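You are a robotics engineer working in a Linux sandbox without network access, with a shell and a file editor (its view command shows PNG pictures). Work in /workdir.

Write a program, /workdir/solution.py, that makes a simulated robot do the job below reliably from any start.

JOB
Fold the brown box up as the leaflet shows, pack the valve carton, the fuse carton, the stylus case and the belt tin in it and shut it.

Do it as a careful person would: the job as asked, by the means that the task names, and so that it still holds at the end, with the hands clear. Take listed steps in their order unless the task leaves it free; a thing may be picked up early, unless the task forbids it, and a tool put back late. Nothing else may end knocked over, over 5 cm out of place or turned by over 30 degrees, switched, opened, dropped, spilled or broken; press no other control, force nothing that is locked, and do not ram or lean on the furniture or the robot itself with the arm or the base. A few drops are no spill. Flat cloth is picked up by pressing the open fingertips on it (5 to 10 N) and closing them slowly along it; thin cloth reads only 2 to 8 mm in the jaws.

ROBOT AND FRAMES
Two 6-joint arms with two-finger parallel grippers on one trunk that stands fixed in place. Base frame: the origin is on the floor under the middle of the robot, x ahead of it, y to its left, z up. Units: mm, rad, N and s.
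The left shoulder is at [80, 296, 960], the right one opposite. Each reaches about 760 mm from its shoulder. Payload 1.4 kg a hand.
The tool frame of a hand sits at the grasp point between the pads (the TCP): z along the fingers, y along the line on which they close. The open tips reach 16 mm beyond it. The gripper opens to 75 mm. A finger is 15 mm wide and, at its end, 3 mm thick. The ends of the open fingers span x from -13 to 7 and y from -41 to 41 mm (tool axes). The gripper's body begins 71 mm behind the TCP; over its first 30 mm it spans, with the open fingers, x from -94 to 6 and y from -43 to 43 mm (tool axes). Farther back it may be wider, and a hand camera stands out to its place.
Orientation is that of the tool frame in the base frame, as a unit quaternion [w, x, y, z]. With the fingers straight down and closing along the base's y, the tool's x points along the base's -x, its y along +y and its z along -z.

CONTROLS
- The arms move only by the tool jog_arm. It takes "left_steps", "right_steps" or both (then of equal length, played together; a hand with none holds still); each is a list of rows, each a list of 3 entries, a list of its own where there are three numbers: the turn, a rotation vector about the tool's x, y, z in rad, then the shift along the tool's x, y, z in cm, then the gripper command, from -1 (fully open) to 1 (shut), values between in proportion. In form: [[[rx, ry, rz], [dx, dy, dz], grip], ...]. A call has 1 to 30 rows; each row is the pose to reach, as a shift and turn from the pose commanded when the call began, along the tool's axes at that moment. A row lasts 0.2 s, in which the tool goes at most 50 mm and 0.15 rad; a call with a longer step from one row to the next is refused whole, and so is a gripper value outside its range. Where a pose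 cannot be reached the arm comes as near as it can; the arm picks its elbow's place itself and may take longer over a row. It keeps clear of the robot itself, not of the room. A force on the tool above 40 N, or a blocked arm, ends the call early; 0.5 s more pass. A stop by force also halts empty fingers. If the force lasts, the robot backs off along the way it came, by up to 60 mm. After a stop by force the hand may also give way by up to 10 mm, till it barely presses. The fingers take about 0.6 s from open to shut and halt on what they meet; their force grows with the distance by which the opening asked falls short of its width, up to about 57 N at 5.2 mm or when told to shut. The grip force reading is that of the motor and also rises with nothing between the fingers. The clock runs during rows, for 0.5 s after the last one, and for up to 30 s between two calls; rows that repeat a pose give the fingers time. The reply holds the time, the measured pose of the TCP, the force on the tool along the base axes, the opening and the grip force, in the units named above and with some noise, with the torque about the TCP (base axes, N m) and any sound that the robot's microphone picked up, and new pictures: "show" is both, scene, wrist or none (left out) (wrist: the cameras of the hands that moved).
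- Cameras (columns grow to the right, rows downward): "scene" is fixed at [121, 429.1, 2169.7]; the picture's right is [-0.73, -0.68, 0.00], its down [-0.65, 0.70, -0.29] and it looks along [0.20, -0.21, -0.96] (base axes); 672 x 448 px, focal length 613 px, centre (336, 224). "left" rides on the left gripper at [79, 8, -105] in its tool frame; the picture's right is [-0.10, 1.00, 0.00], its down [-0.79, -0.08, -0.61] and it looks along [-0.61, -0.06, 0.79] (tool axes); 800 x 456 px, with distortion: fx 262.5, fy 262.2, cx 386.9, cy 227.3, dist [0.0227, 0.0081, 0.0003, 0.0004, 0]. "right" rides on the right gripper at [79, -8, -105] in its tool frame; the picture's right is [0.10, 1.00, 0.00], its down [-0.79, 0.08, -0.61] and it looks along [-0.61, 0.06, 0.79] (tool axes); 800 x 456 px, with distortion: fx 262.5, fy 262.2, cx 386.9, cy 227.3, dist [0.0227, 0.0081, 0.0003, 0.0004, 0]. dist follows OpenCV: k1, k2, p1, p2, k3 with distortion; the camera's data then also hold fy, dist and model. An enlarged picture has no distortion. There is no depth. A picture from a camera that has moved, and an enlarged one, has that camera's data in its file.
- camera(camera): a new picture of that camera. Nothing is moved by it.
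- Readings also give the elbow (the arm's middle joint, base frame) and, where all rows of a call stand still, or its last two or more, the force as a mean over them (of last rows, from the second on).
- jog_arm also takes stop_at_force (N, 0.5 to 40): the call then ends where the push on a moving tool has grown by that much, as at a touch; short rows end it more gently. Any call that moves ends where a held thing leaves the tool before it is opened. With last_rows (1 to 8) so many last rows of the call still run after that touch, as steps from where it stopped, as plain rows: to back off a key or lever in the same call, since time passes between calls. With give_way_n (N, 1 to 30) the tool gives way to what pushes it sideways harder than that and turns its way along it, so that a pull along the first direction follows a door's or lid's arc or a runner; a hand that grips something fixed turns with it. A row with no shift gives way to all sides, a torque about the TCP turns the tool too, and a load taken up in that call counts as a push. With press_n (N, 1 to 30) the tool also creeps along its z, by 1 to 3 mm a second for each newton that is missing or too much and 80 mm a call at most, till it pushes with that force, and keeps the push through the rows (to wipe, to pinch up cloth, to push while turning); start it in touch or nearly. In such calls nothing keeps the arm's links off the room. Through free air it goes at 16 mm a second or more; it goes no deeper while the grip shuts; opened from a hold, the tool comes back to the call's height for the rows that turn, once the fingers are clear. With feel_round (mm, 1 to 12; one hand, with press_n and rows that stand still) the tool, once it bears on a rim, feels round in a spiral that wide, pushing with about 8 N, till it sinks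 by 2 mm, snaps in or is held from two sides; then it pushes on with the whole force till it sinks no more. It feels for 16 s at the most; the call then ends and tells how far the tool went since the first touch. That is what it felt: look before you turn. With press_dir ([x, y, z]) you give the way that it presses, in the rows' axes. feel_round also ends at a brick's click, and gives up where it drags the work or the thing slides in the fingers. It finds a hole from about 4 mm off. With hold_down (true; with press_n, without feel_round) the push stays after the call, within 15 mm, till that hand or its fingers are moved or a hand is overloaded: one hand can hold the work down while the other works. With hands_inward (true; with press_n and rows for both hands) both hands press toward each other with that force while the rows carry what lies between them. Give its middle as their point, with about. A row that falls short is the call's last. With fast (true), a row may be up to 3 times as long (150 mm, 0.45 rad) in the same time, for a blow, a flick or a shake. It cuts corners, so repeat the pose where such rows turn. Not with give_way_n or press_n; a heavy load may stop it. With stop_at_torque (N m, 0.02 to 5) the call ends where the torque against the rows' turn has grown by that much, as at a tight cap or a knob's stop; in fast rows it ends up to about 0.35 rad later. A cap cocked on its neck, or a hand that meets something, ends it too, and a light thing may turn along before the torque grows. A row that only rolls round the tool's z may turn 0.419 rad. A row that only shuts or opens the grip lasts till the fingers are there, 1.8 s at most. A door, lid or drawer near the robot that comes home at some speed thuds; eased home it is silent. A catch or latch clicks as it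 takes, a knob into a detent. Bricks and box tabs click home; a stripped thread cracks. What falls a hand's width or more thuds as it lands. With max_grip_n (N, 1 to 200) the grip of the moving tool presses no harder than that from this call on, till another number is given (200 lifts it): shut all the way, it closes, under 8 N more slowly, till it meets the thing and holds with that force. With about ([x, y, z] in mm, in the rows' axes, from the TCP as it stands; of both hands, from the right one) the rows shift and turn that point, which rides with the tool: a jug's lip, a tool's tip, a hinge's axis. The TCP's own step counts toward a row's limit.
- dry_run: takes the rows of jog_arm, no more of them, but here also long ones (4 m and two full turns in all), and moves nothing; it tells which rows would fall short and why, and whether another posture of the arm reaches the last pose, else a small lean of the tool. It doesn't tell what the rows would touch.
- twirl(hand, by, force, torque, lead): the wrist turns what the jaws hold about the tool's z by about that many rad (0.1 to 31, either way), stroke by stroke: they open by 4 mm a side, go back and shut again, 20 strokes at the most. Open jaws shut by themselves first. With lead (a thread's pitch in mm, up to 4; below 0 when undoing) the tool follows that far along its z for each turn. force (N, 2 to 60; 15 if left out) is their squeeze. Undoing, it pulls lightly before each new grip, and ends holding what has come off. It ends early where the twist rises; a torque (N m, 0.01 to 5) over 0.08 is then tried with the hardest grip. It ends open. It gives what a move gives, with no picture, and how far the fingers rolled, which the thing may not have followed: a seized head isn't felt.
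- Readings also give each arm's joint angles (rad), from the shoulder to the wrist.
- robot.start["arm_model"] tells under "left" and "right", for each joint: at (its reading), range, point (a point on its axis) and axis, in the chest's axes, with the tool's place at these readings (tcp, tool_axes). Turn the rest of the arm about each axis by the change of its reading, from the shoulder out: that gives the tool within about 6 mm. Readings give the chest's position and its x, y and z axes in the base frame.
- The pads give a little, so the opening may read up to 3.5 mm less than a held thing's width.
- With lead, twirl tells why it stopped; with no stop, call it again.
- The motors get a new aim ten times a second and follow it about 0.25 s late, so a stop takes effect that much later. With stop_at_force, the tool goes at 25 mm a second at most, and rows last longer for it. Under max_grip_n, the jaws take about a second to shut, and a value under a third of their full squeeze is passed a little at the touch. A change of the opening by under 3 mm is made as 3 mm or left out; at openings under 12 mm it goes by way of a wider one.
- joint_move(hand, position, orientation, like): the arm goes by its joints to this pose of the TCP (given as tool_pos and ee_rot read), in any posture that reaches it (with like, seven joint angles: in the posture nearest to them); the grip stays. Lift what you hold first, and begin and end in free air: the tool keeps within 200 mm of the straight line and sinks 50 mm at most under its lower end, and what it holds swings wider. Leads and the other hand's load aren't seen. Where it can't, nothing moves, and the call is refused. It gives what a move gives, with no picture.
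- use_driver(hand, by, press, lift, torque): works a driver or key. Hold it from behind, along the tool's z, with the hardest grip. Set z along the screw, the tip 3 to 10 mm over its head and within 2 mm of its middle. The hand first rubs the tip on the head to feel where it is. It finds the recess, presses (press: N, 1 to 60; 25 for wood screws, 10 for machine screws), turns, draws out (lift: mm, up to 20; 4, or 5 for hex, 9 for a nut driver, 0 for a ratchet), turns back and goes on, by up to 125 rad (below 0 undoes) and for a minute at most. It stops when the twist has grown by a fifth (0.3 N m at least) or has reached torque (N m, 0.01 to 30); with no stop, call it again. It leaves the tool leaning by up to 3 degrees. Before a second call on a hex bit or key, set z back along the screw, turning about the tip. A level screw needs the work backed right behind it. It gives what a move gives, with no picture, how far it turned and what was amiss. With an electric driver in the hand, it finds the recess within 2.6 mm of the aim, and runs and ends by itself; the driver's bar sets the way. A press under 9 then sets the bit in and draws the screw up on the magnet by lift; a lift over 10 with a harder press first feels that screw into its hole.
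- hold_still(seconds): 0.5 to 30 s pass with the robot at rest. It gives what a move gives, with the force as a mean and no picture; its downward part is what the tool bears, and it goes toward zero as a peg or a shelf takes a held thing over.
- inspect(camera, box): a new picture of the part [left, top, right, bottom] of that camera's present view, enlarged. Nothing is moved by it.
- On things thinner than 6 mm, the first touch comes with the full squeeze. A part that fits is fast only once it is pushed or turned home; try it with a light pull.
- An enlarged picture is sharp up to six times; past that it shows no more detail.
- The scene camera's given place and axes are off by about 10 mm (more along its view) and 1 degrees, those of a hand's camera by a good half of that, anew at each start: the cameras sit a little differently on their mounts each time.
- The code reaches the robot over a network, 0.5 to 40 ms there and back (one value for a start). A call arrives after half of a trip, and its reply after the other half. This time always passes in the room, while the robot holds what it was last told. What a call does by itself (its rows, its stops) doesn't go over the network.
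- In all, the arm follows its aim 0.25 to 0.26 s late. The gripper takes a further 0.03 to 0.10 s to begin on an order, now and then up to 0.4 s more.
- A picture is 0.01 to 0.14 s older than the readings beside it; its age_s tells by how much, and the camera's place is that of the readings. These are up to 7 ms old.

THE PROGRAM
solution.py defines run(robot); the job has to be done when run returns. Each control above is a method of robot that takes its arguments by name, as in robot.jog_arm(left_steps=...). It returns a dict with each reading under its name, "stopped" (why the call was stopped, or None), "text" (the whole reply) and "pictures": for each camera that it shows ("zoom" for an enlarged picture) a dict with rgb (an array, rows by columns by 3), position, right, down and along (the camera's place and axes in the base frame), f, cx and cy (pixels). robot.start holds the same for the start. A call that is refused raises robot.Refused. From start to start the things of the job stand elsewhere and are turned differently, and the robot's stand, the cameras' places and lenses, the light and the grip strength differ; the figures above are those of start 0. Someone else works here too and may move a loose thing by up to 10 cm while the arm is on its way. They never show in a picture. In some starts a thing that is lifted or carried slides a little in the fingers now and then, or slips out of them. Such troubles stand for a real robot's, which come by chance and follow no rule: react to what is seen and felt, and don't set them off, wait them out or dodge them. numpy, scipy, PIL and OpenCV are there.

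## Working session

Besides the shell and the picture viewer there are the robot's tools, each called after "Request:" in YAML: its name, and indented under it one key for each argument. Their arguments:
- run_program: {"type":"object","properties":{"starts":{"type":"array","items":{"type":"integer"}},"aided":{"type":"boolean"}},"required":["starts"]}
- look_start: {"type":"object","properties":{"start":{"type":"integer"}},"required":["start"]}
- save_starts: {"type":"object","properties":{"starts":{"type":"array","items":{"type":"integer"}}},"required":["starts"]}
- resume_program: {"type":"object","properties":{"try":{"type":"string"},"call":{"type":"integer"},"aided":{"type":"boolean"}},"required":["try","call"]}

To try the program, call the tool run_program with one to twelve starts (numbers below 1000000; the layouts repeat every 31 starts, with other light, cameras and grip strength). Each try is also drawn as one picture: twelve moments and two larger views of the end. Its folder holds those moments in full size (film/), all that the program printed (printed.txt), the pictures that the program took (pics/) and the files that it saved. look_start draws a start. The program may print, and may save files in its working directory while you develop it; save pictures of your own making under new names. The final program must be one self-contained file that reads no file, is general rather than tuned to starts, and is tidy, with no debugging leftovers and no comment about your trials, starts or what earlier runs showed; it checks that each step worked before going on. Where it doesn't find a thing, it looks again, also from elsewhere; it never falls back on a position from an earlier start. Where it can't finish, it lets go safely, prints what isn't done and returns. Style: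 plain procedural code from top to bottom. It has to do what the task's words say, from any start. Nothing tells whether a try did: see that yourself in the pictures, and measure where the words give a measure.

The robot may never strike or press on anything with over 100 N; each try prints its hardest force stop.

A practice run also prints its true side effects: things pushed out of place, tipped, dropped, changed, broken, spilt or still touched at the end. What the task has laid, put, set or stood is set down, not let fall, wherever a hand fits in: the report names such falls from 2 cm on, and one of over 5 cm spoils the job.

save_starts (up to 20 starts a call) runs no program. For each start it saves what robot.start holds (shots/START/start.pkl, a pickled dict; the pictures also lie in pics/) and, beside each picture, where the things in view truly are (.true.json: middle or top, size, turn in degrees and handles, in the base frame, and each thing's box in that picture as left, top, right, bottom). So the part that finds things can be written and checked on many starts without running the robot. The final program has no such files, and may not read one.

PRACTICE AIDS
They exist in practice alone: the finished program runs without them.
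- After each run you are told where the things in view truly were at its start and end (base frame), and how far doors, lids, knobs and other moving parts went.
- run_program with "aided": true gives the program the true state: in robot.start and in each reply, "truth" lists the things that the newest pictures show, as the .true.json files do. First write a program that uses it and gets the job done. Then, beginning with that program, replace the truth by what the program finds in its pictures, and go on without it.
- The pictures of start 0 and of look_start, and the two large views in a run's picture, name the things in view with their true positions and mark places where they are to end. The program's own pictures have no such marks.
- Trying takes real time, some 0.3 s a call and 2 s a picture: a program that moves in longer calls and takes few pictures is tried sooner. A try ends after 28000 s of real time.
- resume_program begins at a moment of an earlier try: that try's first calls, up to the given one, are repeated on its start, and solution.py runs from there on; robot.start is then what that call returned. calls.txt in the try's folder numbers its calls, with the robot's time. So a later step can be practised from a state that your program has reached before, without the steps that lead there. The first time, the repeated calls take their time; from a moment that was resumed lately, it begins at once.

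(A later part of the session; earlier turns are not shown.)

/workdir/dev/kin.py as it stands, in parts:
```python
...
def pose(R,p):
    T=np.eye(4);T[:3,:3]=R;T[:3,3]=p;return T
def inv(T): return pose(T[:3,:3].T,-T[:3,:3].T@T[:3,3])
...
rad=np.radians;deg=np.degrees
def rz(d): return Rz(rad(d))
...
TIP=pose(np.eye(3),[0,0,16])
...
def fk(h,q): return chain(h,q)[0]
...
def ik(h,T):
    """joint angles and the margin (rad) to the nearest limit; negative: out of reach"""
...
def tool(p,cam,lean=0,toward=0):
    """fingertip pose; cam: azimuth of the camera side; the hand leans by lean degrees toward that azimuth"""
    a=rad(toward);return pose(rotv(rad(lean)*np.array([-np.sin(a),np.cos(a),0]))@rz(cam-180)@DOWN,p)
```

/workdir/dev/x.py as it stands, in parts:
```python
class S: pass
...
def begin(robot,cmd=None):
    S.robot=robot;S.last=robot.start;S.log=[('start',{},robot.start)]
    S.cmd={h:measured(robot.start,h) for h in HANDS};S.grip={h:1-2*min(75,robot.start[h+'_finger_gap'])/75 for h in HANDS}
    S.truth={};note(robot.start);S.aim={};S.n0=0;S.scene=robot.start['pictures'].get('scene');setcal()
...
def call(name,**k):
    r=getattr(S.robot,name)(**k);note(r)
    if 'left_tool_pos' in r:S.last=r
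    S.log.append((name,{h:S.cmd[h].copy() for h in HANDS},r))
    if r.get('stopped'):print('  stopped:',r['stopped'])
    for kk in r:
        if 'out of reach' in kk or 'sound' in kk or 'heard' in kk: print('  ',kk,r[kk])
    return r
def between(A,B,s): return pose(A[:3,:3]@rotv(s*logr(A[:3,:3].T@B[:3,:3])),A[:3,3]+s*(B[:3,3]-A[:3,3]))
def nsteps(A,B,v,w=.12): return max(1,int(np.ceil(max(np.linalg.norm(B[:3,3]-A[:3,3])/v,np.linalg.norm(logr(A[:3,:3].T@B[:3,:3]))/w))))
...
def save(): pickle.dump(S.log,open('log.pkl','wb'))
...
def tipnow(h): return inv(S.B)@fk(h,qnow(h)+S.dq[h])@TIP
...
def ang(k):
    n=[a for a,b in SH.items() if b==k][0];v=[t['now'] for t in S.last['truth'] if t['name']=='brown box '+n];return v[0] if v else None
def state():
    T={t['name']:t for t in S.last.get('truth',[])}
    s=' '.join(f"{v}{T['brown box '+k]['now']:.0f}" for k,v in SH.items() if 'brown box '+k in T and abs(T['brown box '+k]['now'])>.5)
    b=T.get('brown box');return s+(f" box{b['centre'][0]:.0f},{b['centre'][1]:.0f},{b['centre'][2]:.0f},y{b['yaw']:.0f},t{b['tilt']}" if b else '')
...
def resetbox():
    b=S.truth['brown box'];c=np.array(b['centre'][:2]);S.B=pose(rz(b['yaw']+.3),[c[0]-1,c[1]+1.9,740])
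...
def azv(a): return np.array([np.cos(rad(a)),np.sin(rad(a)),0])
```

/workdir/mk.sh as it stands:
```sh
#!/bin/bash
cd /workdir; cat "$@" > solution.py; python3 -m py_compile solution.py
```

Request:
run_program:
  starts: [2]
  aided: true

```text
start 2: the program crashed; ended at 57 s after 26 calls; force stops 0; side effects: spares box left side is still touched; picture: runs/014_start2/film.png
truly, at the start (base frame, mm): brown box middle [432.0, 160.0, 741.0], turned 8.0 degrees; valve carton middle [302.0, -117.0, 762.0], turned -84.0 degrees; brown box inside top [432.0, 162.0, 743.0], turned 8.0 degrees; fuse carton middle [371.0, -142.0, 762.0], turned -99.0 degrees; stylus case middle [442.0, -107.0, 760.0], turned -78.0 degrees; belt tin middle [516.0, -137.0, 759.0], turned -90.0 degrees; brown box left side middle [313.0, 143.0, 741.0], turned to 0.0 degrees (shut 90.0, open 0.0); brown box left front ear middle [327.0, 49.0, 741.0], turned to -0.0 degrees (shut 90.0, open 0.0); brown box left back ear middle [300.0, 235.0, 741.0], turned to 0.0 degrees (shut 90.0, open 0.0); brown box front wall middle [446.0, 68.0, 741.0], turned to -0.0 degrees (shut 90.0, open 0.0); brown box wall top middle [449.0, 40.0, 741.0], turned to -0.0 degrees (shut 90.0, open 0.0); brown box back wall middle [419.0, 252.0, 741.0], turned to -0.0 degrees (shut 90.0, open 0.0); brown box inner wall middle [453.0, 14.0, 741.0], turned to -0.0 degrees (shut 90.0, open 0.0); brown box left lid wing middle [298.0, 327.0, 741.0], turned to 0.0 degrees (shut 90.0, open 0.0); putty tin middle [520.0, -375.0, 757.0], turned -100.0 degrees; brown box lid middle [407.0, 339.0, 741.0], turned to -0.0 degrees (shut 90.0, open 0.0)
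truly, at the end (base frame, mm): brown box middle [514.0, 160.0, 742.0], turned 12.0 degrees; valve carton middle [302.0, -117.0, 762.0], turned -84.0 degrees; brown box inside top [513.0, 162.0, 743.0], turned 12.0 degrees; fuse carton middle [371.0, -142.0, 762.0], turned -99.0 degrees; stylus case middle [442.0, -107.0, 760.0], turned -78.0 degrees; belt tin middle [516.0, -137.0, 759.0], turned -90.0 degrees; brown box left side middle [430.0, 143.0, 763.0], turned to 117.9 degrees (shut 90.0, open 0.0); brown box left back ear middle [411.0, 234.0, 762.0], turned to 0.1 degrees (shut 90.0, open 0.0); brown box left front ear middle [450.0, 50.0, 764.0], turned to 0.0 degrees (shut 90.0, open 0.0); brown box back wall middle [495.0, 251.0, 741.0], turned to 0.4 degrees (shut 90.0, open 0.0); brown box front wall middle [533.0, 69.0, 743.0], turned to 0.5 degrees (shut 90.0, open 0.0); brown box wall top middle [538.0, 42.0, 743.0], turned to -0.0 degrees (shut 90.0, open 0.0); brown box inner wall middle [544.0, 16.0, 744.0], turned to 0.0 degrees (shut 90.0, open 0.0); brown box left lid wing middle [368.0, 318.0, 742.0], turned to 0.2 degrees (shut 90.0, open 0.0); brown box lid middle [477.0, 338.0, 742.0], turned to 0.0 degrees (shut 90.0, open 0.0); brown box right side middle [632.0, 185.0, 742.0], turned to 0.4 degrees (shut 90.0, open 0.0)
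truly, parts that move: brown box left side turns from 90 (shut) to 0 (open) degrees: 0 at the start, 0 to 122.6 on the way, 117.9 at the end; brown box left front ear turns from 90 (shut) to 0 (open) degrees: -0 at the start, -0 to -0 on the way, 0 at the end; brown box left back ear turns from 90 (shut) to 0 (open) degrees: 0 at the start, 0 to 0.1 on the way, 0.1 at the end; brown box front wall turns from 90 (shut) to 0 (open) degrees: -0 at the start, -0 to 0.5 on the way, 0.5 at the end; brown box wall top turns from 90 (shut) to 0 (open) degrees: -0 at the start, -0 to -0 on the way, -0 at the end; brown box back wall turns from 90 (shut) to 0 (open) degrees: -0 at the start, -0.2 to 0.4 on the way, 0.4 at the end; brown box inner wall turns from 90 (shut) to 0 (open) degrees: -0 at the start, -0 to -0 on the way, 0 at the end; brown box left lid wing turns from 90 (shut) to 0 (open) degrees: 0 at the start, 0 to 0.2 on the way, 0.2 at the end
-0.6] F[-1 -1 20] g64.4/12  box430,159,741,y8,t0
#5 tilt L d[-6.   5.2 -4.1] F[-3  1 17] g43.3/10 LS35 box436,160,741,y8,t0
#6 open L d[-3.8 -0.3  3.1] F[-6  4  1] g75.1/0 LS12 box438,160,741,y9,t0
#8 down L d[-1.3  1.8  1. ] F[-2  1  4] g55.1/0 LS12 box438,160,741,y9,t0
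#9 touch L d[3.2 1.9 1.5] F[1 1 1] g20.0/0 LS11 box441,161,742,y9,t0
#10 shut L d[ 7.3 -0.1  4.6] F[0 1 0] g2.2/50 LS64 box446,159,741,y9,t0
#11 to90 L d[8.2 0.2 5.2] F[-1  1  3] g2.2/50 LS86 box445,158,742,y9,t0
#12 open L d[-3.9  3.7 -2. ] F[0 1 0] g74.7/0 LS41 box457,160,742,y10,t0
#13 clear L d[-0.3  1.7 -0.3] F[ 1 -1  0] g74.7/0 LS41 box457,160,742,y10,t0
#15 regrip L d[ 8.9 -4.   5.6] F[ 0 -2  2] g2.2/50 LS63 box470,161,742,y10,t0
#16 to110 L d[ 9.  -2.   4.7] F[-1  1  2] g2.2/50 LS107 box469,160,742,y10,t0
#17 open L d[-3.6  3.1 -0.6] F[ 2 -1  1] g74.7/0 LS52 box478,164,741,y11,t0
#18 clear L d[-0.   0.1  2.5] F[ 1 -1  2] g74.7/0 LS52 box478,164,741,y11,t0
#20 regrip L d[ 4.5 -3.2  4.5] F[-1  0  1] g2.2/50 LS64 box485,163,742,y11,t0
  ik short left -0.04 [-87.3  -0.   14.5] [ 0.4  1.3  0.8  1.6  1.3 -1.1]
#21 to125 L d[ 5.6 -1.4  1.1] F[-11   7   5] g2.2/50 LS123 box486,162,742,y11,t0
  ik short left -0.04 [-87.3  -0.   14.5] [ 0.4  1.3  0.8  1.6  1.3 -1.1]
#22 open L d[ 5.5 -9.8  7.1] F[-8  4  6] g73.6/0 LS61 box507,163,741,y13,t0
#23 clear L d[-1.2  1.1  2.2] F[1 0 2] g74.4/0 LS61 box504,164,741,y12,t0
#25 regrip L d[ 3.  -1.5  2.6] F[-1  0  1] g2.2/50 LS65 box508,164,742,y12,t0
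  ik short left -0.38 [-86.6  -0.   14. ] [ 0.3  1.6  0.2  1.9  1.2 -1.1]
  ik short left -0.79 [-84.6  -0.   12.1] [ 0.3  1.6  0.2  2.   1.2 -1.2]
   left hand out of reach, approached as far as the arm can row 10 (row 10: joint 4 at its end (1 is at the shoulder); short by 2.0 mm and 0.07 rad)
Traceback (most recent call last):
  File "solution.py", line 148, in run
    go(f'to{th}',left=[G(t,L-a-2) for t in np.linspace(th-20,th,3)],v=4,hold=1)
    ~~^^^^^^^^^^^^^^^^^^^^^^^^^^^^^^^^^^^^^^^^^^^^^^^^^^^^^^^^^^^^^^^^^^^^^^^^^
  File "solution.py", line 109, in go
    r=move(**k)
  File "solution.py", line 82, in move
    if any('out of reach' in kk for kk in r):save();raise RuntimeError('short')
                                                    ^^^^^^^^^^^^^^^^^^^^^^^^^^^
RuntimeError: short
```

```bash
cd /workdir; cat > /tmp/t.py <<'E'
import sys;sys.path.insert(0,'/workdir/dev')
from kin import *
np.set_printoptions(precision=2)
L=pickle.load(open(sys.argv[1]+'/log.pkl','rb'));h=sys.argv[2];prev=None
for i,(n,c,r) in enumerate(L):
    if 'left_tool_pos' not in r:continue
    q=np.array(r[h+'_joint angles'])[J]
    if c:
        qc,_=ik(h,c[h]);print(i,round(r['time'],1),'dcmd',deg(qc-prev) if prev is not None else '','lag',deg(qc-q),r[h+'_contact_force'],r[h+'_finger_gap']);prev=qc
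E
python3 /tmp/t.py runs/014_start2 left
```

```text
1 3.4 dcmd  lag [ 0.19  0.23 -0.1   0.04  0.14 -0.27] [-0.2, 0.1, 1.0] 75.1
2 5.1 dcmd [ -0.11   7.84   3.18 -11.02  -0.6    0.15] lag [ 0.08  0.16 -0.01 -0.1  -0.06 -0.05] [3.1, -3.0, -1.3] 75.1
3 9.1 dcmd [ 0.    5.64  1.8  -2.87 -3.9   0.32] lag [-0.21  4.72  2.19 -3.02 -4.07 -0.13] [-2.4, -0.4, 22.0] 74.7
4 10.8 dcmd [-0.32 -0.51  0.28 -0.17 -0.06 -0.36] lag [-0.35  4.2   2.47 -2.9  -4.31 -0.15] [-0.8, -1.4, 20.3] 64.4
5 16.2 dcmd [-10.6   21.41 -36.34  33.78 -12.84 -17.36] lag [ -0.47   4.19   0.79 -10.43   1.01  -2.45] [-3.4, 0.3, 17.3] 43.3
6 18.3 dcmd [-0.01 -7.24 -1.68 11.88 -1.97  3.17] lag [ 0.04 -0.24 -0.48 -0.43  0.76  0.15] [-6.1, 2.8, 0.7] 75.1
7 20.5 dcmd [ 20.43 -30.55  49.27 -55.38  34.01  22.26] lag [ 0.07 -0.37  0.43 -0.64  0.27  0.07] [1.2, -0.5, 0.1] 55.1
8 22.2 dcmd [-0.63  5.03  0.63 -4.92 -0.55 -0.78] lag [-0.16  0.93 -0.08 -0.46 -0.17 -0.08] [-2.0, 0.6, 3.9] 55.1
9 23.7 dcmd [ 1.7   0.65  1.23 -1.47  0.76  1.87] lag [ 0.33  0.5   0.34 -0.21 -0.6   0.59] [0.7, 0.7, 1.4] 20.0
10 26.2 dcmd [-3.84 -5.11 -4.92  8.17 -1.32 -4.05] lag [-0.18 -0.43  0.12  0.69 -2.44 -0.54] [-0.1, 0.8, 0.5] 2.2
11 29.0 dcmd [ -9.99   9.33 -18.29  22.04 -15.93  -8.27] lag [ 0.03  1.    0.06  0.61 -1.87 -0.56] [-0.8, 0.5, 3.0] 2.2
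12 30.5 dcmd [ 0.3   0.    0.84 -0.    0.   -0.  ] lag [ 0.1   0.14  0.09 -0.07 -0.38 -0.04] [-0.5, 0.5, 0.4] 74.7
13 32.2 dcmd [ 12.83  -9.89  21.97 -28.31  21.16  10.61] lag [ 0.32 -0.18 -0.05 -0.08  0.38  0.37] [0.9, -0.5, 0.0] 74.7
14 34.1 dcmd [-4.6   8.29 -6.81 -2.41 -1.27 -3.12] lag [-0.56  1.23 -0.84 -1.62  0.03 -0.06] [-5.8, 0.9, 5.6] 74.7
15 35.7 dcmd [ 0.   -0.    0.    0.    0.6   0.44] lag [ 0.01  0.43  0.59 -0.02 -1.09  0.21] [0.4, -1.6, 1.9] 2.2
16 38.0 dcmd [-16.9   23.24 -45.75  55.08 -32.28 -16.3 ] lag [ 0.02  1.38 -0.18  1.26 -1.17 -0.39] [-0.9, 1.1, 1.9] 2.2
17 39.5 dcmd [0.3  0.   0.84 0.   0.   0.  ] lag [ 0.26  0.24  0.15 -0.12 -0.2  -0.22] [1.8, -0.8, 0.8] 74.7
18 41.8 dcmd [ 16.9  -24.08  45.75 -55.08  32.28  16.3 ] lag [ 0.14  0.16  0.28 -0.71  0.28  0.33] [1.4, -0.9, 1.7] 74.7
19 43.2 dcmd [-3.12  3.08 -4.82  1.96 -1.09 -2.3 ] lag [-1.2   1.63 -1.04 -3.33  1.94 -0.42] [-7.2, -0.1, 8.3] 75.1
20 44.7 dcmd [ 0.   -0.    0.   -0.84  0.6   0.  ] lag [-0.17  0.78 -0.01 -0.16 -0.27 -0.02] [-1.1, -0.1, 1.4] 2.2
21 47.4 dcmd [-19.03  42.91 -77.81  82.33 -38.07 -21.23] lag [-0.01  1.85 -1.85  2.47 -0.64 -0.63] [-12.2, 5.2, 4.7] 2.2
22 48.9 dcmd [ 0.29  0.    0.    0.   -0.    0.  ] lag [ 0.05  2.37 -1.1   2.47  0.85 -3.03] [-8.8, 2.3, 5.8] 73.6
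23 51.7 dcmd [ 19.04 -43.75  78.65 -82.33  38.07  21.67] lag [ 0.01  0.11  0.2  -0.91  0.13  0.36] [0.6, -0.3, 2.1] 74.4
24 53.2 dcmd [-2.85  4.17 -6.92  3.07 -1.04 -2.01] lag [-1.11  1.3  -0.71 -5.11  1.1  -0.45] [-6.8, 0.6, 7.5] 74.7
25 54.7 dcmd [ 0.   -0.    0.   -0.84  0.6  -0.  ] lag [ 0.09  0.67 -0.08 -0.45  0.38 -0.16] [-0.6, 0.2, 1.0] 2.2
26 57.2 dcmd [ -19.61   60.52 -105.6   106.66  -41.8   -25.83] lag [ -2.73  21.08 -29.7   29.37  -6.35  -8.41] [0.7, 0.4, 0.3] 2.2
```

```bash
cd /workdir; python3 - <<'E'
import pickle
L=pickle.load(open('runs/014_start2/log.pkl','rb'))
for i,(n,c,r) in enumerate(L):
    a=[t['now'] for t in r['truth'] if t['name']=='brown box left side']
    print(i,r['left_torque'],r['left_contact_force'],r.get('left_mean force'),a)
print(L[11][2]['text'][:900])
E
```

```text
0 [0.02, -0.02, -0.02] [-0.6, 0.2, -0.3] None [0.0]
1 [0.04, 0.02, 0.01] [-0.2, 0.1, 1.0] None [0.0]
2 [0.11, 0.01, -0.01] [3.1, -3.0, -1.3] [0.26, -0.55, 1.26] [0.0]
3 [0.02, -0.52, 0.02] [-2.4, -0.4, 22.0] [-3.32, 0.11, 22.51] [0.1]
4 [0.14, -0.16, 0.0] [-0.8, -1.4, 20.3] [-0.96, -2.09, 19.96] [0.2]
5 [0.08, -0.29, 0.19] [-3.4, 0.3, 17.3] None [34.7]
6 [0.01, -0.05, 0.05] [-6.1, 2.8, 0.7] None [12.3]
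7 [0.0, 0.11, -0.02] [1.2, -0.5, 0.1] None [12.3]
8 [0.03, 0.08, 0.03] [-2.0, 0.6, 3.9] None [12.3]
9 [0.02, 0.09, 0.0] [0.7, 0.7, 1.4] [0.91, 1.36, 2.16] [10.6]
10 [0.03, -0.21, 0.1] [-0.1, 0.8, 0.5] [-0.36, 0.02, -1.15] [64.4]
11 [0.14, -0.18, 0.08] [-0.8, 0.5, 3.0] None [85.7]
12 [0.02, -0.05, 0.05] [-0.5, 0.5, 0.4] [-0.61, 0.48, 0.39] [41.0]
13 [0.04, 0.05, -0.02] [0.9, -0.5, 0.0] [1.68, -1.71, -0.96] [41.0]
14 [-0.09, 0.15, 0.0] [-5.8, 0.9, 5.6] None [41.0]
15 [0.08, -0.09, 0.07] [0.4, -1.6, 1.9] [-1.03, 0.46, 1.93] [62.9]
16 [-0.03, -0.16, 0.11] [-0.9, 1.1, 1.9] None [107.0]
17 [0.02, 0.01, -0.02] [1.8, -0.8, 0.8] [3.08, -1.57, 0.6] [52.3]
18 [-0.03, 0.18, -0.02] [1.4, -0.9, 1.7] [1.19, -1.18, 1.08] [52.3]
19 [-0.13, 0.33, 0.02] [-7.2, -0.1, 8.3] None [52.3]
20 [0.04, -0.02, 0.04] [-1.1, -0.1, 1.4] [-1.33, 0.54, 1.52] [64.2]
21 [-0.02, -0.46, -0.04] [-12.2, 5.2, 4.7] None [122.6]
22 [-0.26, -1.01, 0.09] [-8.8, 2.3, 5.8] [-11.05, 3.13, 7.34] [61.0]
23 [-0.07, 0.15, -0.04] [0.6, -0.3, 2.1] [1.88, -1.99, 0.74] [60.9]
24 [-0.03, 0.36, -0.02] [-6.8, 0.6, 7.5] None [60.9]
25 [0.02, 0.03, 0.05] [-0.6, 0.2, 1.0] [-0.4, -0.18, 1.12] [64.7]
26 [0.06, -0.28, 0.03] [0.7, 0.4, 0.3] None [117.9]
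time: 29.0
left_tool_pos: [345.0, 142.7, 799.1]
left_ee_rot: [0.025, 0.672, 0.74, 0.026]
left_contact_force: [-0.8, 0.5, 3.0]
left_torque: [0.14, -0.18, 0.08]
left_finger_gap: 2.2
left_gripper_force: 50.2
left_joint angles: [0.628, 0.475, 0.0, 2.002, 0.609, 1.616, -0.846]
left_elbow: [173.9, 216.8, 1194.9]
right_tool_pos: [325.3, -528.3, 953.3]
right_ee_rot: [-0.001, 0.002, 1.0, -0.013]
right_contact_force: [0.4, -0.6, 0.7]
right_torque: [0.01, 0.03, -0.04]
right_finger_gap: 75.1
right_gripper_force: 0.0
right_joint angles: [-0.627, 0.424, 0.0, 1.415, 1.288, 1.593, -0.623]
right_elbow: [164.0, -375.0, 1201.1]
left joints allow a turn about the tool's z of: [1.222, -3.142]
chest position: [-0.0, -0.2, 960.0]
chest axes: [[1.0, 0.0, 0.0], [0.0, 1.0, 0.0], [0.0, 0.0, 1.0]]
```

```bash
cd /workdir
cat > dev/ops.py <<'E'
class Flap:
    def __init__(s,key,H,out,L,cam,h='left'):
        s.key=key;s.H=np.r_[H,0];s.out=out;s.u=azv(out);s.L=L;s.cam=cam;s.h=h
    def P(s,d,zi,g,phi):
        a=rad(phi);return tool(s.H+s.u*(-d+g/2*np.cos(a))+[0,0,zi+g/2*np.sin(a)],s.cam,phi,s.out+180)
    def G(s,th,r): return tool(s.H+[0,0,1.4]+r*(Z*np.sin(rad(th))+s.u*np.cos(rad(th))),s.cam,th-90,s.out+180)
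    def go(s,tag,T,N=0,**k): return go(tag,f={s.h:[0,0,-N]},**{s.h:T},**k)
    def inner(s):
        T=tipnow(s.h);y=T[:3,1]*np.sign(T[:3,1]@s.u);i=T[:3,3]-y*S.last[s.h+'_finger_gap']/2-s.H;return -i@s.u,i[2]
def pinch(f,tilt=30):
    L=f.L;g0=min(75,L+27);d=g0-L-7
    f.go(None,f.P(d,70,g0,-2.5),gap=g0,hold=1,opts={'max_grip_n':200})
    f.go(None,f.P(d,8,g0,-2.5),v=15,hold=2)
    f.go('land',f.P(d,3,g0,-2.5),24,v=3,hold=2);d,z=f.inner();z+=1
    f.go('pinch',f.P(d,z,L+d,-2.5),24,gap=0,v=1,hold=3,opts={'max_grip_n':11});d,_=f.inner()
    path=[]
    for phi in np.linspace(-2.5,tilt,9)[1:]:
        a=rad(phi+2.5);th=a+np.arcsin(d*np.sin(a)/L);g=d*np.cos(a)+L*np.cos(th-a);path.append(f.P(d,z,g,phi))
    f.go('tilt',path,24,v=3)
    f.go('open',f.P(20,z+12,75,tilt),gap=75,v=10,hold=1);resetbox()
def face(f,to=110,lam=20,back=70):
    t0=ang(f.key);L=f.L;u=f.u;e=f.H+u*L*np.cos(rad(t0))+Z*L*np.sin(rad(t0))
    def O(p,g): return tool(p+g/2*(-u*np.cos(rad(lam))+Z*np.sin(rad(lam))),f.cam,-lam,f.out+180)
    a=e[2]/np.cos(rad(lam));tip=e-u*e[2]*np.tan(rad(lam));tip[2]=1
    f.go(None,O(tip+u*10+Z*20,55),gap=55,v=15,opts={'max_grip_n':200})
    f.go('down',O(tip+u*8,55),v=5,hold=1)
    g1=a/np.tan(rad(t0+lam))+3
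    f.go('touch',O(tip,g1),gap=g1,v=4,hold=2);r=L-a-2
    f.go('shut',f.G(90-lam,r),gap=0,v=7,hold=3)
    f.go('fold',[f.G(t,r) for t in np.linspace(90-lam,to,5)],v=5,hold=1)
    f.go(None,[f.G(t,r) for t in np.linspace(to,back,5)],v=8)
    f.go(None,f.G(back,r),gap=30,hold=2)
    f.go('off',f.G(back,r+30),v=15);resetbox()
def flatten(f,d,phi1,g1,hold=1):
    t0=ang(f.key);L=f.L;phi0=3 if t0<70 else 15
    f.go(None,f.P(d,L+12,75,phi0),gap=75,v=20,hold=1)
    f.go(None,f.P(d,8,75,phi0),v=15,hold=1)
    f.go('land',f.P(d,3,75,phi0),20,v=3,hold=2);d,z=f.inner();z+=1;print(d,z)
    gs=np.linspace(75,g1,16)[1:];ph=np.interp(gs,[50,75],[phi1,phi0])
    f.go('flat',[f.P(d,z,g,p) for g,p in zip(gs,ph)],20,gap=list(gs),v=50,hold=hold);print(f.inner())
    gs=gs[::-2];f.go('open',[f.P(d,z,g,phi1) for g in np.r_[gs,75]],12,gap=list(gs)+[75],v=50,hold=1)
    f.go('up',f.P(d+5,L+12,75,phi0),v=15,hold=1);resetbox()
E
cat > dev/e7.py <<'E'
def run(robot):
    begin(robot);f=Flap('LS',[-96.5,0],180,48,90)
    try:
        pinch(f);face(f);flatten(f,40,30,14);flatten(f,58,30,9);flatten(f,58,30,9,hold=25)
    finally: save()
E
./mk.sh dev/kin.py dev/x.py dev/ops.py dev/e7.py
```

```text
(no output)
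```

Request:
run_program:
  starts: [2]
  aided: true

```text
start 2: the program ran to its end; ended at 84 s after 33 calls; force stops 0; side effects: none; picture: runs/015_start2/film.png
truly, at the start (base frame, mm): brown box middle [432.0, 160.0, 741.0], turned 8.0 degrees; valve carton middle [302.0, -117.0, 762.0], turned -84.0 degrees; brown box inside top [432.0, 162.0, 743.0], turned 8.0 degrees; fuse carton middle [371.0, -142.0, 762.0], turned -99.0 degrees; stylus case middle [442.0, -107.0, 760.0], turned -78.0 degrees; belt tin middle [516.0, -137.0, 759.0], turned -90.0 degrees; brown box left side middle [313.0, 143.0, 741.0], turned to 0.0 degrees (shut 90.0, open 0.0); brown box left front ear middle [327.0, 49.0, 741.0], turned to -0.0 degrees (shut 90.0, open 0.0); brown box left back ear middle [300.0, 235.0, 741.0], turned to 0.0 degrees (shut 90.0, open 0.0); brown box front wall middle [446.0, 68.0, 741.0], turned to -0.0 degrees (shut 90.0, open 0.0); brown box wall top middle [449.0, 40.0, 741.0], turned to -0.0 degrees (shut 90.0, open 0.0); brown box back wall middle [419.0, 252.0, 741.0], turned to -0.0 degrees (shut 90.0, open 0.0); brown box inner wall middle [453.0, 14.0, 741.0], turned to -0.0 degrees (shut 90.0, open 0.0); brown box left lid wing middle [298.0, 327.0, 741.0], turned to 0.0 degrees (shut 90.0, open 0.0); putty tin middle [520.0, -375.0, 757.0], turned -100.0 degrees; brown box lid middle [407.0, 339.0, 741.0], turned to -0.0 degrees (shut 90.0, open 0.0)
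truly, at the end (base frame, mm): brown box middle [475.0, 173.0, 741.0], turned 12.0 degrees; valve carton middle [302.0, -117.0, 762.0], turned -84.0 degrees; brown box inside top [475.0, 174.0, 743.0], turned 12.0 degrees; fuse carton middle [371.0, -142.0, 762.0], turned -99.0 degrees; stylus case middle [442.0, -107.0, 760.0], turned -78.0 degrees; belt tin middle [516.0, -137.0, 759.0], turned -90.0 degrees; brown box left side middle [376.0, 151.0, 765.0], turned to 78.3 degrees (shut 90.0, open 0.0); brown box left back ear middle [356.0, 242.0, 765.0], turned to -1.3 degrees (shut 90.0, open 0.0); brown box left front ear middle [396.0, 59.0, 765.0], turned to -1.3 degrees (shut 90.0, open 0.0); brown box front wall middle [495.0, 82.0, 742.0], turned to 0.4 degrees (shut 90.0, open 0.0); brown box back wall middle [456.0, 264.0, 742.0], turned to 0.0 degrees (shut 90.0, open 0.0); brown box wall top middle [501.0, 55.0, 742.0], turned to 0.0 degrees (shut 90.0, open 0.0); brown box inner wall middle [507.0, 29.0, 742.0], turned to 0.0 degrees (shut 90.0, open 0.0); brown box left lid wing middle [329.0, 330.0, 742.0], turned to 0.1 degrees (shut 90.0, open 0.0); brown box lid middle [437.0, 350.0, 742.0], turned to -0.0 degrees (shut 90.0, open 0.0); brown box right side middle [593.0, 198.0, 742.0], turned to 0.2 degrees (shut 90.0, open 0.0)
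truly, parts that move: brown box left side turns from 90 (shut) to 0 (open) degrees: 0 at the start, 0 to 134.9 on the way, 78.3 at the end; brown box left front ear turns from 90 (shut) to 0 (open) degrees: -0 at the start, -2.2 to -0 on the way, -1.3 at the end; brown box left back ear turns from 90 (shut) to 0 (open) degrees: 0 at the start, -2.2 to 0.4 on the way, -1.3 at the end; brown box front wall turns from 90 (shut) to 0 (open) degrees: -0 at the start, -0 to 0.5 on the way, 0.4 at the end; brown box wall top turns from 90 (shut) to 0 (open) degrees: -0 at the start, -0 to -0 on the way, 0 at the end; brown box back wall turns from 90 (shut) to 0 (open) degrees: -0 at the start, -0 to 0.4 on the way, 0 at the end; brown box inner wall turns from 90 (shut) to 0 (open) degrees: -0 at the start, -0 to -0 on the way, 0 at the end; brown box left lid wing turns from 90 (shut) to 0 (open) degrees: 0 at the start, 0 to 0.1 on the way, 0.1 at the end
#3 land L d[-5.3  2.4 -1.8] F[-2 -1 22] g74.7/0  box432,160,741,y8,t0
#4 pinch L d[-3.9  2.6 -0.7] F[-3  0 21] g64.0/11  box429,159,741,y8,t0
#5 tilt L d[ 2.6  4.5 -6.5] F[ 2 -2 16] g38.1/0 LS12 box430,159,741,y8,t0
#6 open L d[-2.5  0.   2.1] F[-3  2  0] g75.1/0 LS12 box430,159,741,y8,t0
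#8 down L d[-2.1  2.4  1.3] F[-2  1  5] g55.1/0 LS12 box430,159,741,y8,t0
#9 touch L d[2.  2.4 1.5] F[1 1 2] g20.0/0 LS10 box438,161,742,y8,t0
#10 shut L d[7.  2.6 4.8] F[0 1 1] g2.2/50 LS64 box444,160,741,y8,t0
#11 fold L d[7.8 1.6 5.6] F[ 4 -2  2] g2.2/50 LS105 box443,157,742,y8,t0
#14 off L d[ 0.3 -1.9  2.1] F[ 4 -4 -2] g30.0/0 LS53 box441,156,742,y7,t0
#17 land L d[-4.3  1.9 -2.5] F[-3 -1 18] g74.7/0 LS53 box441,156,741,y7,t0
35.49977023940815 0.9640659543823382
#18 flat L d[-15.1   6.   -0.9] F[-2 -1 14] g14.1/3 LS134 box441,156,741,y7,t0
(np.float64(20.181549597892044), np.float64(-0.2869213999252165))
#19 open L d[-13.4   4.4   2. ] F[ 4 -3  8] g74.0/0 LS69 box441,156,741,y7,t0
#20 up L d[-0.7  0.6  0.5] F[ 2 -1 -1] g74.7/0 LS69 box443,156,741,y7,t0
#23 land L d[-5.9 -0.8 -2.7] F[-3 -1 18] g74.4/0 LS53 box454,160,741,y8,t0
51.70980716445032 0.5063068508383886
#24 flat L d[-26.7   5.7  -0.4] F[-4 -1 14] g10.0/4 LS135 LF-2 LB-2 box453,160,741,y8,t0
(np.float64(25.18959448999867), np.float64(-0.6328110495970187))
#25 open L d[-22.3   3.5   3. ] F[ 1 -2  8] g74.0/0 LS74 LF-1 LB-1 box454,161,741,y8,t0
#26 up L d[-0.2  0.3 -0.2] F[ 2 -1  0] g74.7/0 LS74 LF-1 LB-1 box459,162,741,y9,t0
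#29 land L d[-10.6   2.1  -2. ] F[-3 -1 17] g74.0/0 LS58 LF-1 LB-1 box473,172,741,y12,t0
46.44852178647561 0.5883069003887336
#31 flat L d[-17.5   4.4  -0.8] F[-2 -1 14] g10.4/3 LS134 LF-1 LB-1 box472,172,741,y12,t0
(np.float64(29.35538591560666), np.float64(-0.9301517813872411))
#32 open L d[-15.5   2.    2.3] F[ 1 -1  8] g74.4/0 LS78 LF-1 LB-1 box472,172,741,y12,t0
#33 up L d[-1.2  1.2 -0.4] F[ 2 -2 -1] g75.1/0 LS78 LF-1 LB-1 box475,173,741,y12,t0
```

```bash
cd /workdir; cat > dev/e7.py <<'E'
def regrip(f,to,dwell=0,cycles=1,r=30):
    t=max(ang(f.key),62)
    f.go(None,f.G(t,r+35),gap=40,v=20)
    f.go(None,f.G(t,r),v=10,hold=1)
    f.go(None,f.G(t,r),gap=0,hold=3)
    for c in range(cycles):
        f.go(None,[f.G(a,r) for a in np.linspace(t,to,5)],v=8,hold=1);m=ang(f.key);tq=S.last['left_torque']
        for d in range(dwell): call('hold_still',seconds=10);print('   ',ang(f.key),S.last['left_torque'])
        f.go(None,[f.G(a,r) for a in np.linspace(to,t,5)],v=8)
    f.go(None,f.G(t,r),gap=40,hold=2)
    f.go(f'to {to} max {m} dwell {dwell} cycles {cycles} tq {tq}',f.G(t,r+35),v=15);resetbox()
def run(robot):
    begin(robot);f=Flap('LS',[-96.5,0],180,48,90)
    try:
        pinch(f,24);face(f);regrip(f,110);regrip(f,110,cycles=3);regrip(f,110,dwell=1);regrip(f,110,dwell=6);regrip(f,110,cycles=6)
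        call('hold_still',seconds=30);call('hold_still',seconds=30);print(state())
    finally: save()
E
./mk.sh dev/kin.py dev/x.py dev/ops.py dev/e7.py
```

```text
(no output)
```

Request:
run_program:
  starts: [2]
  aided: true

```text
start 2: the program ran to its end; ended at 260 s after 73 calls; force stops 1, the hardest at 40 N; side effects: none; picture: runs/016_start2/film.png
truly, at the start (base frame, mm): brown box middle [432.0, 160.0, 741.0], turned 8.0 degrees; valve carton middle [302.0, -117.0, 762.0], turned -84.0 degrees; brown box inside top [432.0, 162.0, 743.0], turned 8.0 degrees; fuse carton middle [371.0, -142.0, 762.0], turned -99.0 degrees; stylus case middle [442.0, -107.0, 760.0], turned -78.0 degrees; belt tin middle [516.0, -137.0, 759.0], turned -90.0 degrees; brown box left side middle [313.0, 143.0, 741.0], turned to 0.0 degrees (shut 90.0, open 0.0); brown box left front ear middle [327.0, 49.0, 741.0], turned to -0.0 degrees (shut 90.0, open 0.0); brown box left back ear middle [300.0, 235.0, 741.0], turned to 0.0 degrees (shut 90.0, open 0.0); brown box front wall middle [446.0, 68.0, 741.0], turned to -0.0 degrees (shut 90.0, open 0.0); brown box wall top middle [449.0, 40.0, 741.0], turned to -0.0 degrees (shut 90.0, open 0.0); brown box back wall middle [419.0, 252.0, 741.0], turned to -0.0 degrees (shut 90.0, open 0.0); brown box inner wall middle [453.0, 14.0, 741.0], turned to -0.0 degrees (shut 90.0, open 0.0); brown box left lid wing middle [298.0, 327.0, 741.0], turned to 0.0 degrees (shut 90.0, open 0.0); putty tin middle [520.0, -375.0, 757.0], turned -100.0 degrees; brown box lid middle [407.0, 339.0, 741.0], turned to -0.0 degrees (shut 90.0, open 0.0)
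truly, at the end (base frame, mm): brown box middle [442.0, 157.0, 742.0], turned 8.0 degrees; valve carton middle [302.0, -117.0, 762.0], turned -84.0 degrees; brown box inside top [442.0, 159.0, 743.0], turned 8.0 degrees; fuse carton middle [371.0, -142.0, 762.0], turned -99.0 degrees; stylus case middle [442.0, -107.0, 760.0], turned -78.0 degrees; belt tin middle [516.0, -137.0, 759.0], turned -90.0 degrees; brown box left side middle [336.0, 142.0, 763.0], turned to 63.2 degrees (shut 90.0, open 0.0); brown box left back ear middle [323.0, 234.0, 763.0], turned to 0.1 degrees (shut 90.0, open 0.0); brown box left front ear middle [349.0, 48.0, 763.0], turned to 0.0 degrees (shut 90.0, open 0.0); brown box back wall middle [429.0, 250.0, 742.0], turned to -0.0 degrees (shut 90.0, open 0.0); brown box front wall middle [455.0, 65.0, 742.0], turned to 0.6 degrees (shut 90.0, open 0.0); brown box wall top middle [459.0, 38.0, 742.0], turned to -0.0 degrees (shut 90.0, open 0.0); brown box left lid wing middle [307.0, 324.0, 742.0], turned to 0.0 degrees (shut 90.0, open 0.0); brown box inner wall middle [463.0, 11.0, 742.0], turned to -0.0 degrees (shut 90.0, open 0.0); brown box lid middle [416.0, 337.0, 742.0], turned to -0.0 degrees (shut 90.0, open 0.0); brown box right side middle [561.0, 174.0, 742.0], turned to 0.6 degrees (shut 90.0, open 0.0)
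truly, parts that move: brown box left side turns from 90 (shut) to 0 (open) degrees: 0 at the start, 0 to 110.4 on the way, 63.2 at the end; brown box left front ear turns from 90 (shut) to 0 (open) degrees: -0 at the start, -0 to -0 on the way, 0 at the end; brown box left back ear turns from 90 (shut) to 0 (open) degrees: 0 at the start, 0 to 0.1 on the way, 0.1 at the end; brown box front wall turns from 90 (shut) to 0 (open) degrees: -0 at the start, -0 to 0.6 on the way, 0.6 at the end; brown box wall top turns from 90 (shut) to 0 (open) degrees: -0 at the start, -0 to -0 on the way, -0 at the end; brown box back wall turns from 90 (shut) to 0 (open) degrees: -0 at the start, -0.7 to 0.6 on the way, -0 at the end; brown box inner wall turns from 90 (shut) to 0 (open) degrees: -0 at the start, -0 to -0 on the way, -0 at the end; brown box left lid wing turns from 90 (shut) to 0 (open) degrees: 0 at the start, 0 to 0 on the way, 0 at the end
#3 land L d[-5.1  2.6 -2. ] F[-3  1 23] g74.7/0  box432,160,741,y8,t0
  stopped: stopped in row 3 (left hand): the force on the tool passed its limit at 40 N (the readings are from after the stop); the commanded pose is now the measured one
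#4 pinch L d[0.1 4.9 3.5] F[ 1 -1  0] g67.7/0  box432,160,742,y8,t0
#6 tilt L d[-5.   3.3 -6.8] F[ 0  1 19] g35.1/0 LS10 box432,159,741,y8,t0
#7 open L d[-13.6   0.6  -0.9] F[ 1 -1 -2] g74.7/0 LS10 box432,159,741,y8,t0
#9 down L d[-3.4 -2.1  0.8] F[-3  1  9] g54.8/0 LS10 box432,159,741,y8,t0
#10 touch L d[ 1.7 -1.5  1.1] F[ 0 -1  6] g18.9/0 LS8 box438,161,741,y8,t0
#11 shut L d[ 7.2 -2.6  3.5] F[0 0 0] g2.2/50 LS61 box448,161,741,y9,t0
#12 fold L d[8.8 0.7 4.7] F[ 1 -1  5] g2.2/50 LS104 box447,160,741,y8,t0
#15 off L d[-0.6  0.8 -2.9] F[ 1  0 -2] g30.0/0 LS52 box446,160,741,y8,t0
#22 to 110 max 110.3 dwell 0 cycles 1 tq [0.03, -0.12, 0.03] L d[-2.2 -3.5 -2.5] F[ 4 -4 -3] g40.0/0 LS57 box447,158,742,y8,t0
#33 to 110 max 110.2 dwell 0 cycles 3 tq [-0.01, -0.13, 0.05] L d[-2.2 -1.9 -4. ] F[ 2 -2 -2] g40.0/0 LS62 box447,158,742,y8,t0
    110.0 [0.0, -0.07, 0.02]
#41 to 110 max 110.0 dwell 1 cycles 1 tq [-0.02, -0.11, 0.04] L d[-1.7 -3.1 -2.8] F[ 2 -3 -2] g40.0/0 LS62 box444,158,742,y8,t0
    110.3 [0.07, -0.09, -0.01]
    110.3 [0.04, -0.14, -0.01]
    110.3 [0.04, -0.11, 0.02]
    110.4 [0.03, -0.14, 0.0]
    110.4 [0.03, -0.1, 0.0]
    110.4 [0.03, -0.08, -0.02]
#54 to 110 max 110.4 dwell 6 cycles 1 tq [-0.02, -0.18, 0.06] L d[-1.3 -3.  -2.4] F[ 2 -4 -1] g40.0/0 LS63 box443,157,742,y8,t0
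#71 to 110 max 110.4 dwell 0 cycles 6 tq [-0.03, -0.12, 0.07] L d[-0.8 -2.6 -2.4] F[ 0 -1  1] g40.0/0 LS63 RS1 FW1 box442,157,742,y8,t0
LS63 RS1 FW1 box442,157,742,y8,t0
```

```bash
cd /workdir
cat > dev/ops.py <<'E'
class Flap:
    def __init__(s,key,H,out,L,cam,h='left'):
        s.key=key;s.H=np.r_[H,0];s.out=out;s.u=azv(out);s.L=L;s.cam=cam;s.h=h
    def P(s,d,zi,g,phi):
        a=rad(phi);return tool(s.H+s.u*(-d+g/2*np.cos(a))+[0,0,zi+g/2*np.sin(a)],s.cam,phi,s.out+180)
    def G(s,th,r): return tool(s.H+[0,0,1.4]+r*(Z*np.sin(rad(th))+s.u*np.cos(rad(th))),s.cam,th-90,s.out+180)
    def go(s,tag,T,N=0,**k): return go(tag,f={s.h:[0,0,-N]},**{s.h:T},**k)
    def inner(s):
        T=tipnow(s.h);y=T[:3,1]*np.sign(T[:3,1]@s.u);i=T[:3,3]-y*S.last[s.h+'_finger_gap']/2-s.H;return -i@s.u,i[2]
def Bp(x,y,yaw): return pose(rz(yaw),[x,y,740])
def margin(h,Ts,B): return min(ik(h,B@T@inv(TIP)+0)[1] for T in Ts)
def travel(h,T,z=110,gap=None):
    A=tipnow(h);A1=A.copy();A1[2,3]=max(z,A[2,3]);T1=T.copy();T1[2,3]=max(z,T[2,3])
    qa=ik(h,S.B@A1@inv(TIP))[0];qb=ik(h,S.B@T1@inv(TIP))[0];n=int(abs(qa-qb).max()/.3)+1
    go(**{h:[A1]+[inv(S.B)@fk(h,qa+(qb-qa)*k/n)@TIP for k in range(1,n+1)]+[T]},gap=gap,hold=1,opts={'max_grip_n':200})
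def pinch(f,tilt=24,N=20):
    L=f.L;g0=min(75,L+27);d=g0-L-7
    travel(f.h,f.P(d,30,g0,-2.5),gap=g0)
    f.go(None,f.P(d,8,g0,-2.5),v=10,hold=2)
    f.go(None,f.P(d,3,g0,-2.5),N,v=3,hold=2);d,z=f.inner();z+=1
    f.go(None,f.P(d,z,L+d,-2.5),N,gap=0,v=1,hold=3,opts={'max_grip_n':11});d,_=f.inner()
    path=[]
    for phi in np.linspace(-2.5,tilt,9)[1:]:
        a=rad(phi+2.5);th=a+np.arcsin(d*np.sin(a)/L);g=d*np.cos(a)+L*np.cos(th-a);path.append(f.P(d,z,g,phi))
    f.go('tilt',path,N,v=5)
    f.go(None,f.P(20,z+12,75,tilt),gap=75,v=10,hold=1);resetbox()
def face(f,lam=20,t0=None):
    t0=t0 or ang(f.key) or 11;L=f.L;u=f.u;e=f.H+u*L*np.cos(rad(t0))+Z*L*np.sin(rad(t0))
    def O(p,g): return tool(p+g/2*(-u*np.cos(rad(lam))+Z*np.sin(rad(lam))),f.cam,-lam,f.out+180)
    a=e[2]/np.cos(rad(lam));tip=e-u*e[2]*np.tan(rad(lam));tip[2]=1
    f.go(None,O(tip+u*10+Z*20,55),gap=55,v=15,opts={'max_grip_n':200})
    f.go(None,O(tip+u*8,55),v=5,hold=1)
    g1=a/np.tan(rad(t0+lam))+3
    f.go(None,O(tip,g1),gap=g1,v=4,hold=2);r=L-a-2
    f.go('shut',f.G(90-lam,r),gap=0,v=7,hold=3);return r
def carry(f,r,B,th=80):
    A=S.B;n=nsteps(A,B,25,.1);f.go(None,[f.G(th,r)]+[inv(A)@between(A,B,k/n)@f.G(th,r) for k in range(1,n+1)],v=20);S.B=B
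def fold(f,B1=None,B2=None,top=140,lam=20):
    pinch(f);r=face(f,lam)
    if B1 is not None:carry(f,r,B1)
    for c in range(3):
        f.go('fold',[f.G(t,r) for t in np.linspace(80,top,6)],v=10,hold=1)
        f.go(None,[f.G(t,r) for t in np.linspace(top,78,6)],v=10)
    if B2 is not None:carry(f,r,B2)
    f.go(None,f.G(78,r),gap=30,hold=2)
    f.go('off',f.G(78,r+30),v=15);resetbox()
def check(f,B0,B1,lam=20,top=140):
    print(f.key,'pinch %.2f face %.2f fold %.2f'%(margin(f.h,[f.P(20,0,75,-3),f.P(10,0,55,24)],B0),margin(f.h,[f.G(90-lam,f.L),f.P(0,15,55,-lam),f.G(85,f.L+20)],B0),margin(f.h,[f.G(78,37),f.G(top,37),f.G(78,70)],B1)))
E
cat > /tmp/t.py <<'E'
exec(open('/workdir/dev/kin.py').read());exec(open('/workdir/dev/x.py').read());exec(open('/workdir/dev/ops.py').read())
for cam in (90,-90):
  print(cam)
  check(Flap('LS',[-96.5,0],180,48,cam),Bp(431,162,8.6),Bp(360,170,10))
  check(Flap('RS',[96.5,0],0,48,cam),Bp(335,170,10),Bp(335,170,10))
  check(Flap('LW',[-92.2,195],180,41,cam),Bp(410,170,0),Bp(370,170,0))
  check(Flap('RW',[92.2,195],0,41,cam),Bp(345,170,0),Bp(345,170,0))
check(Flap('FL',[0,246],90,40,180),Bp(390,170,0),Bp(390,170,0))
check(Flap('IW',[0,-124],-90,44,180),Bp(390,160,10),Bp(390,160,10))
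E
python3 /tmp/t.py
```

```text
90
LS pinch 0.52 face 0.69 fold 0.03
RS pinch 0.73 face 0.11 fold 0.29
LW pinch 0.40 face 0.17 fold 0.03
RW pinch 0.43 face 0.19 fold 0.21
-90
LS pinch -0.10 face -0.22 fold -0.33
RS pinch 0.09 face 0.14 fold 0.04
LW pinch 0.60 face 0.31 fold -0.01
RW pinch 0.75 face 0.15 fold 0.30
FL pinch 0.85 face 0.53 fold 0.54
IW pinch 0.52 face -0.35 fold 0.03
```

```bash
cd /workdir; cat > dev/e7.py <<'E'
def run(robot):
    begin(robot)
    try:
        fold(Flap('LS',[-96.5,0],180,48,90),Bp(350,170,10),Bp(335,170,10))
        fold(Flap('RS',[96.5,0],0,48,90),None,Bp(410,170,0))
        fold(Flap('LW',[-92.2,195],180,41,90),Bp(360,170,0),Bp(345,170,0))
        fold(Flap('RW',[92.2,195],0,41,90),None,Bp(390,170,0))
        fold(Flap('FL',[0,246],90,40,180),None,Bp(390,160,10))
    finally: save()
E
./mk.sh dev/kin.py dev/x.py dev/ops.py dev/e7.py
```

```text
(no output)
```

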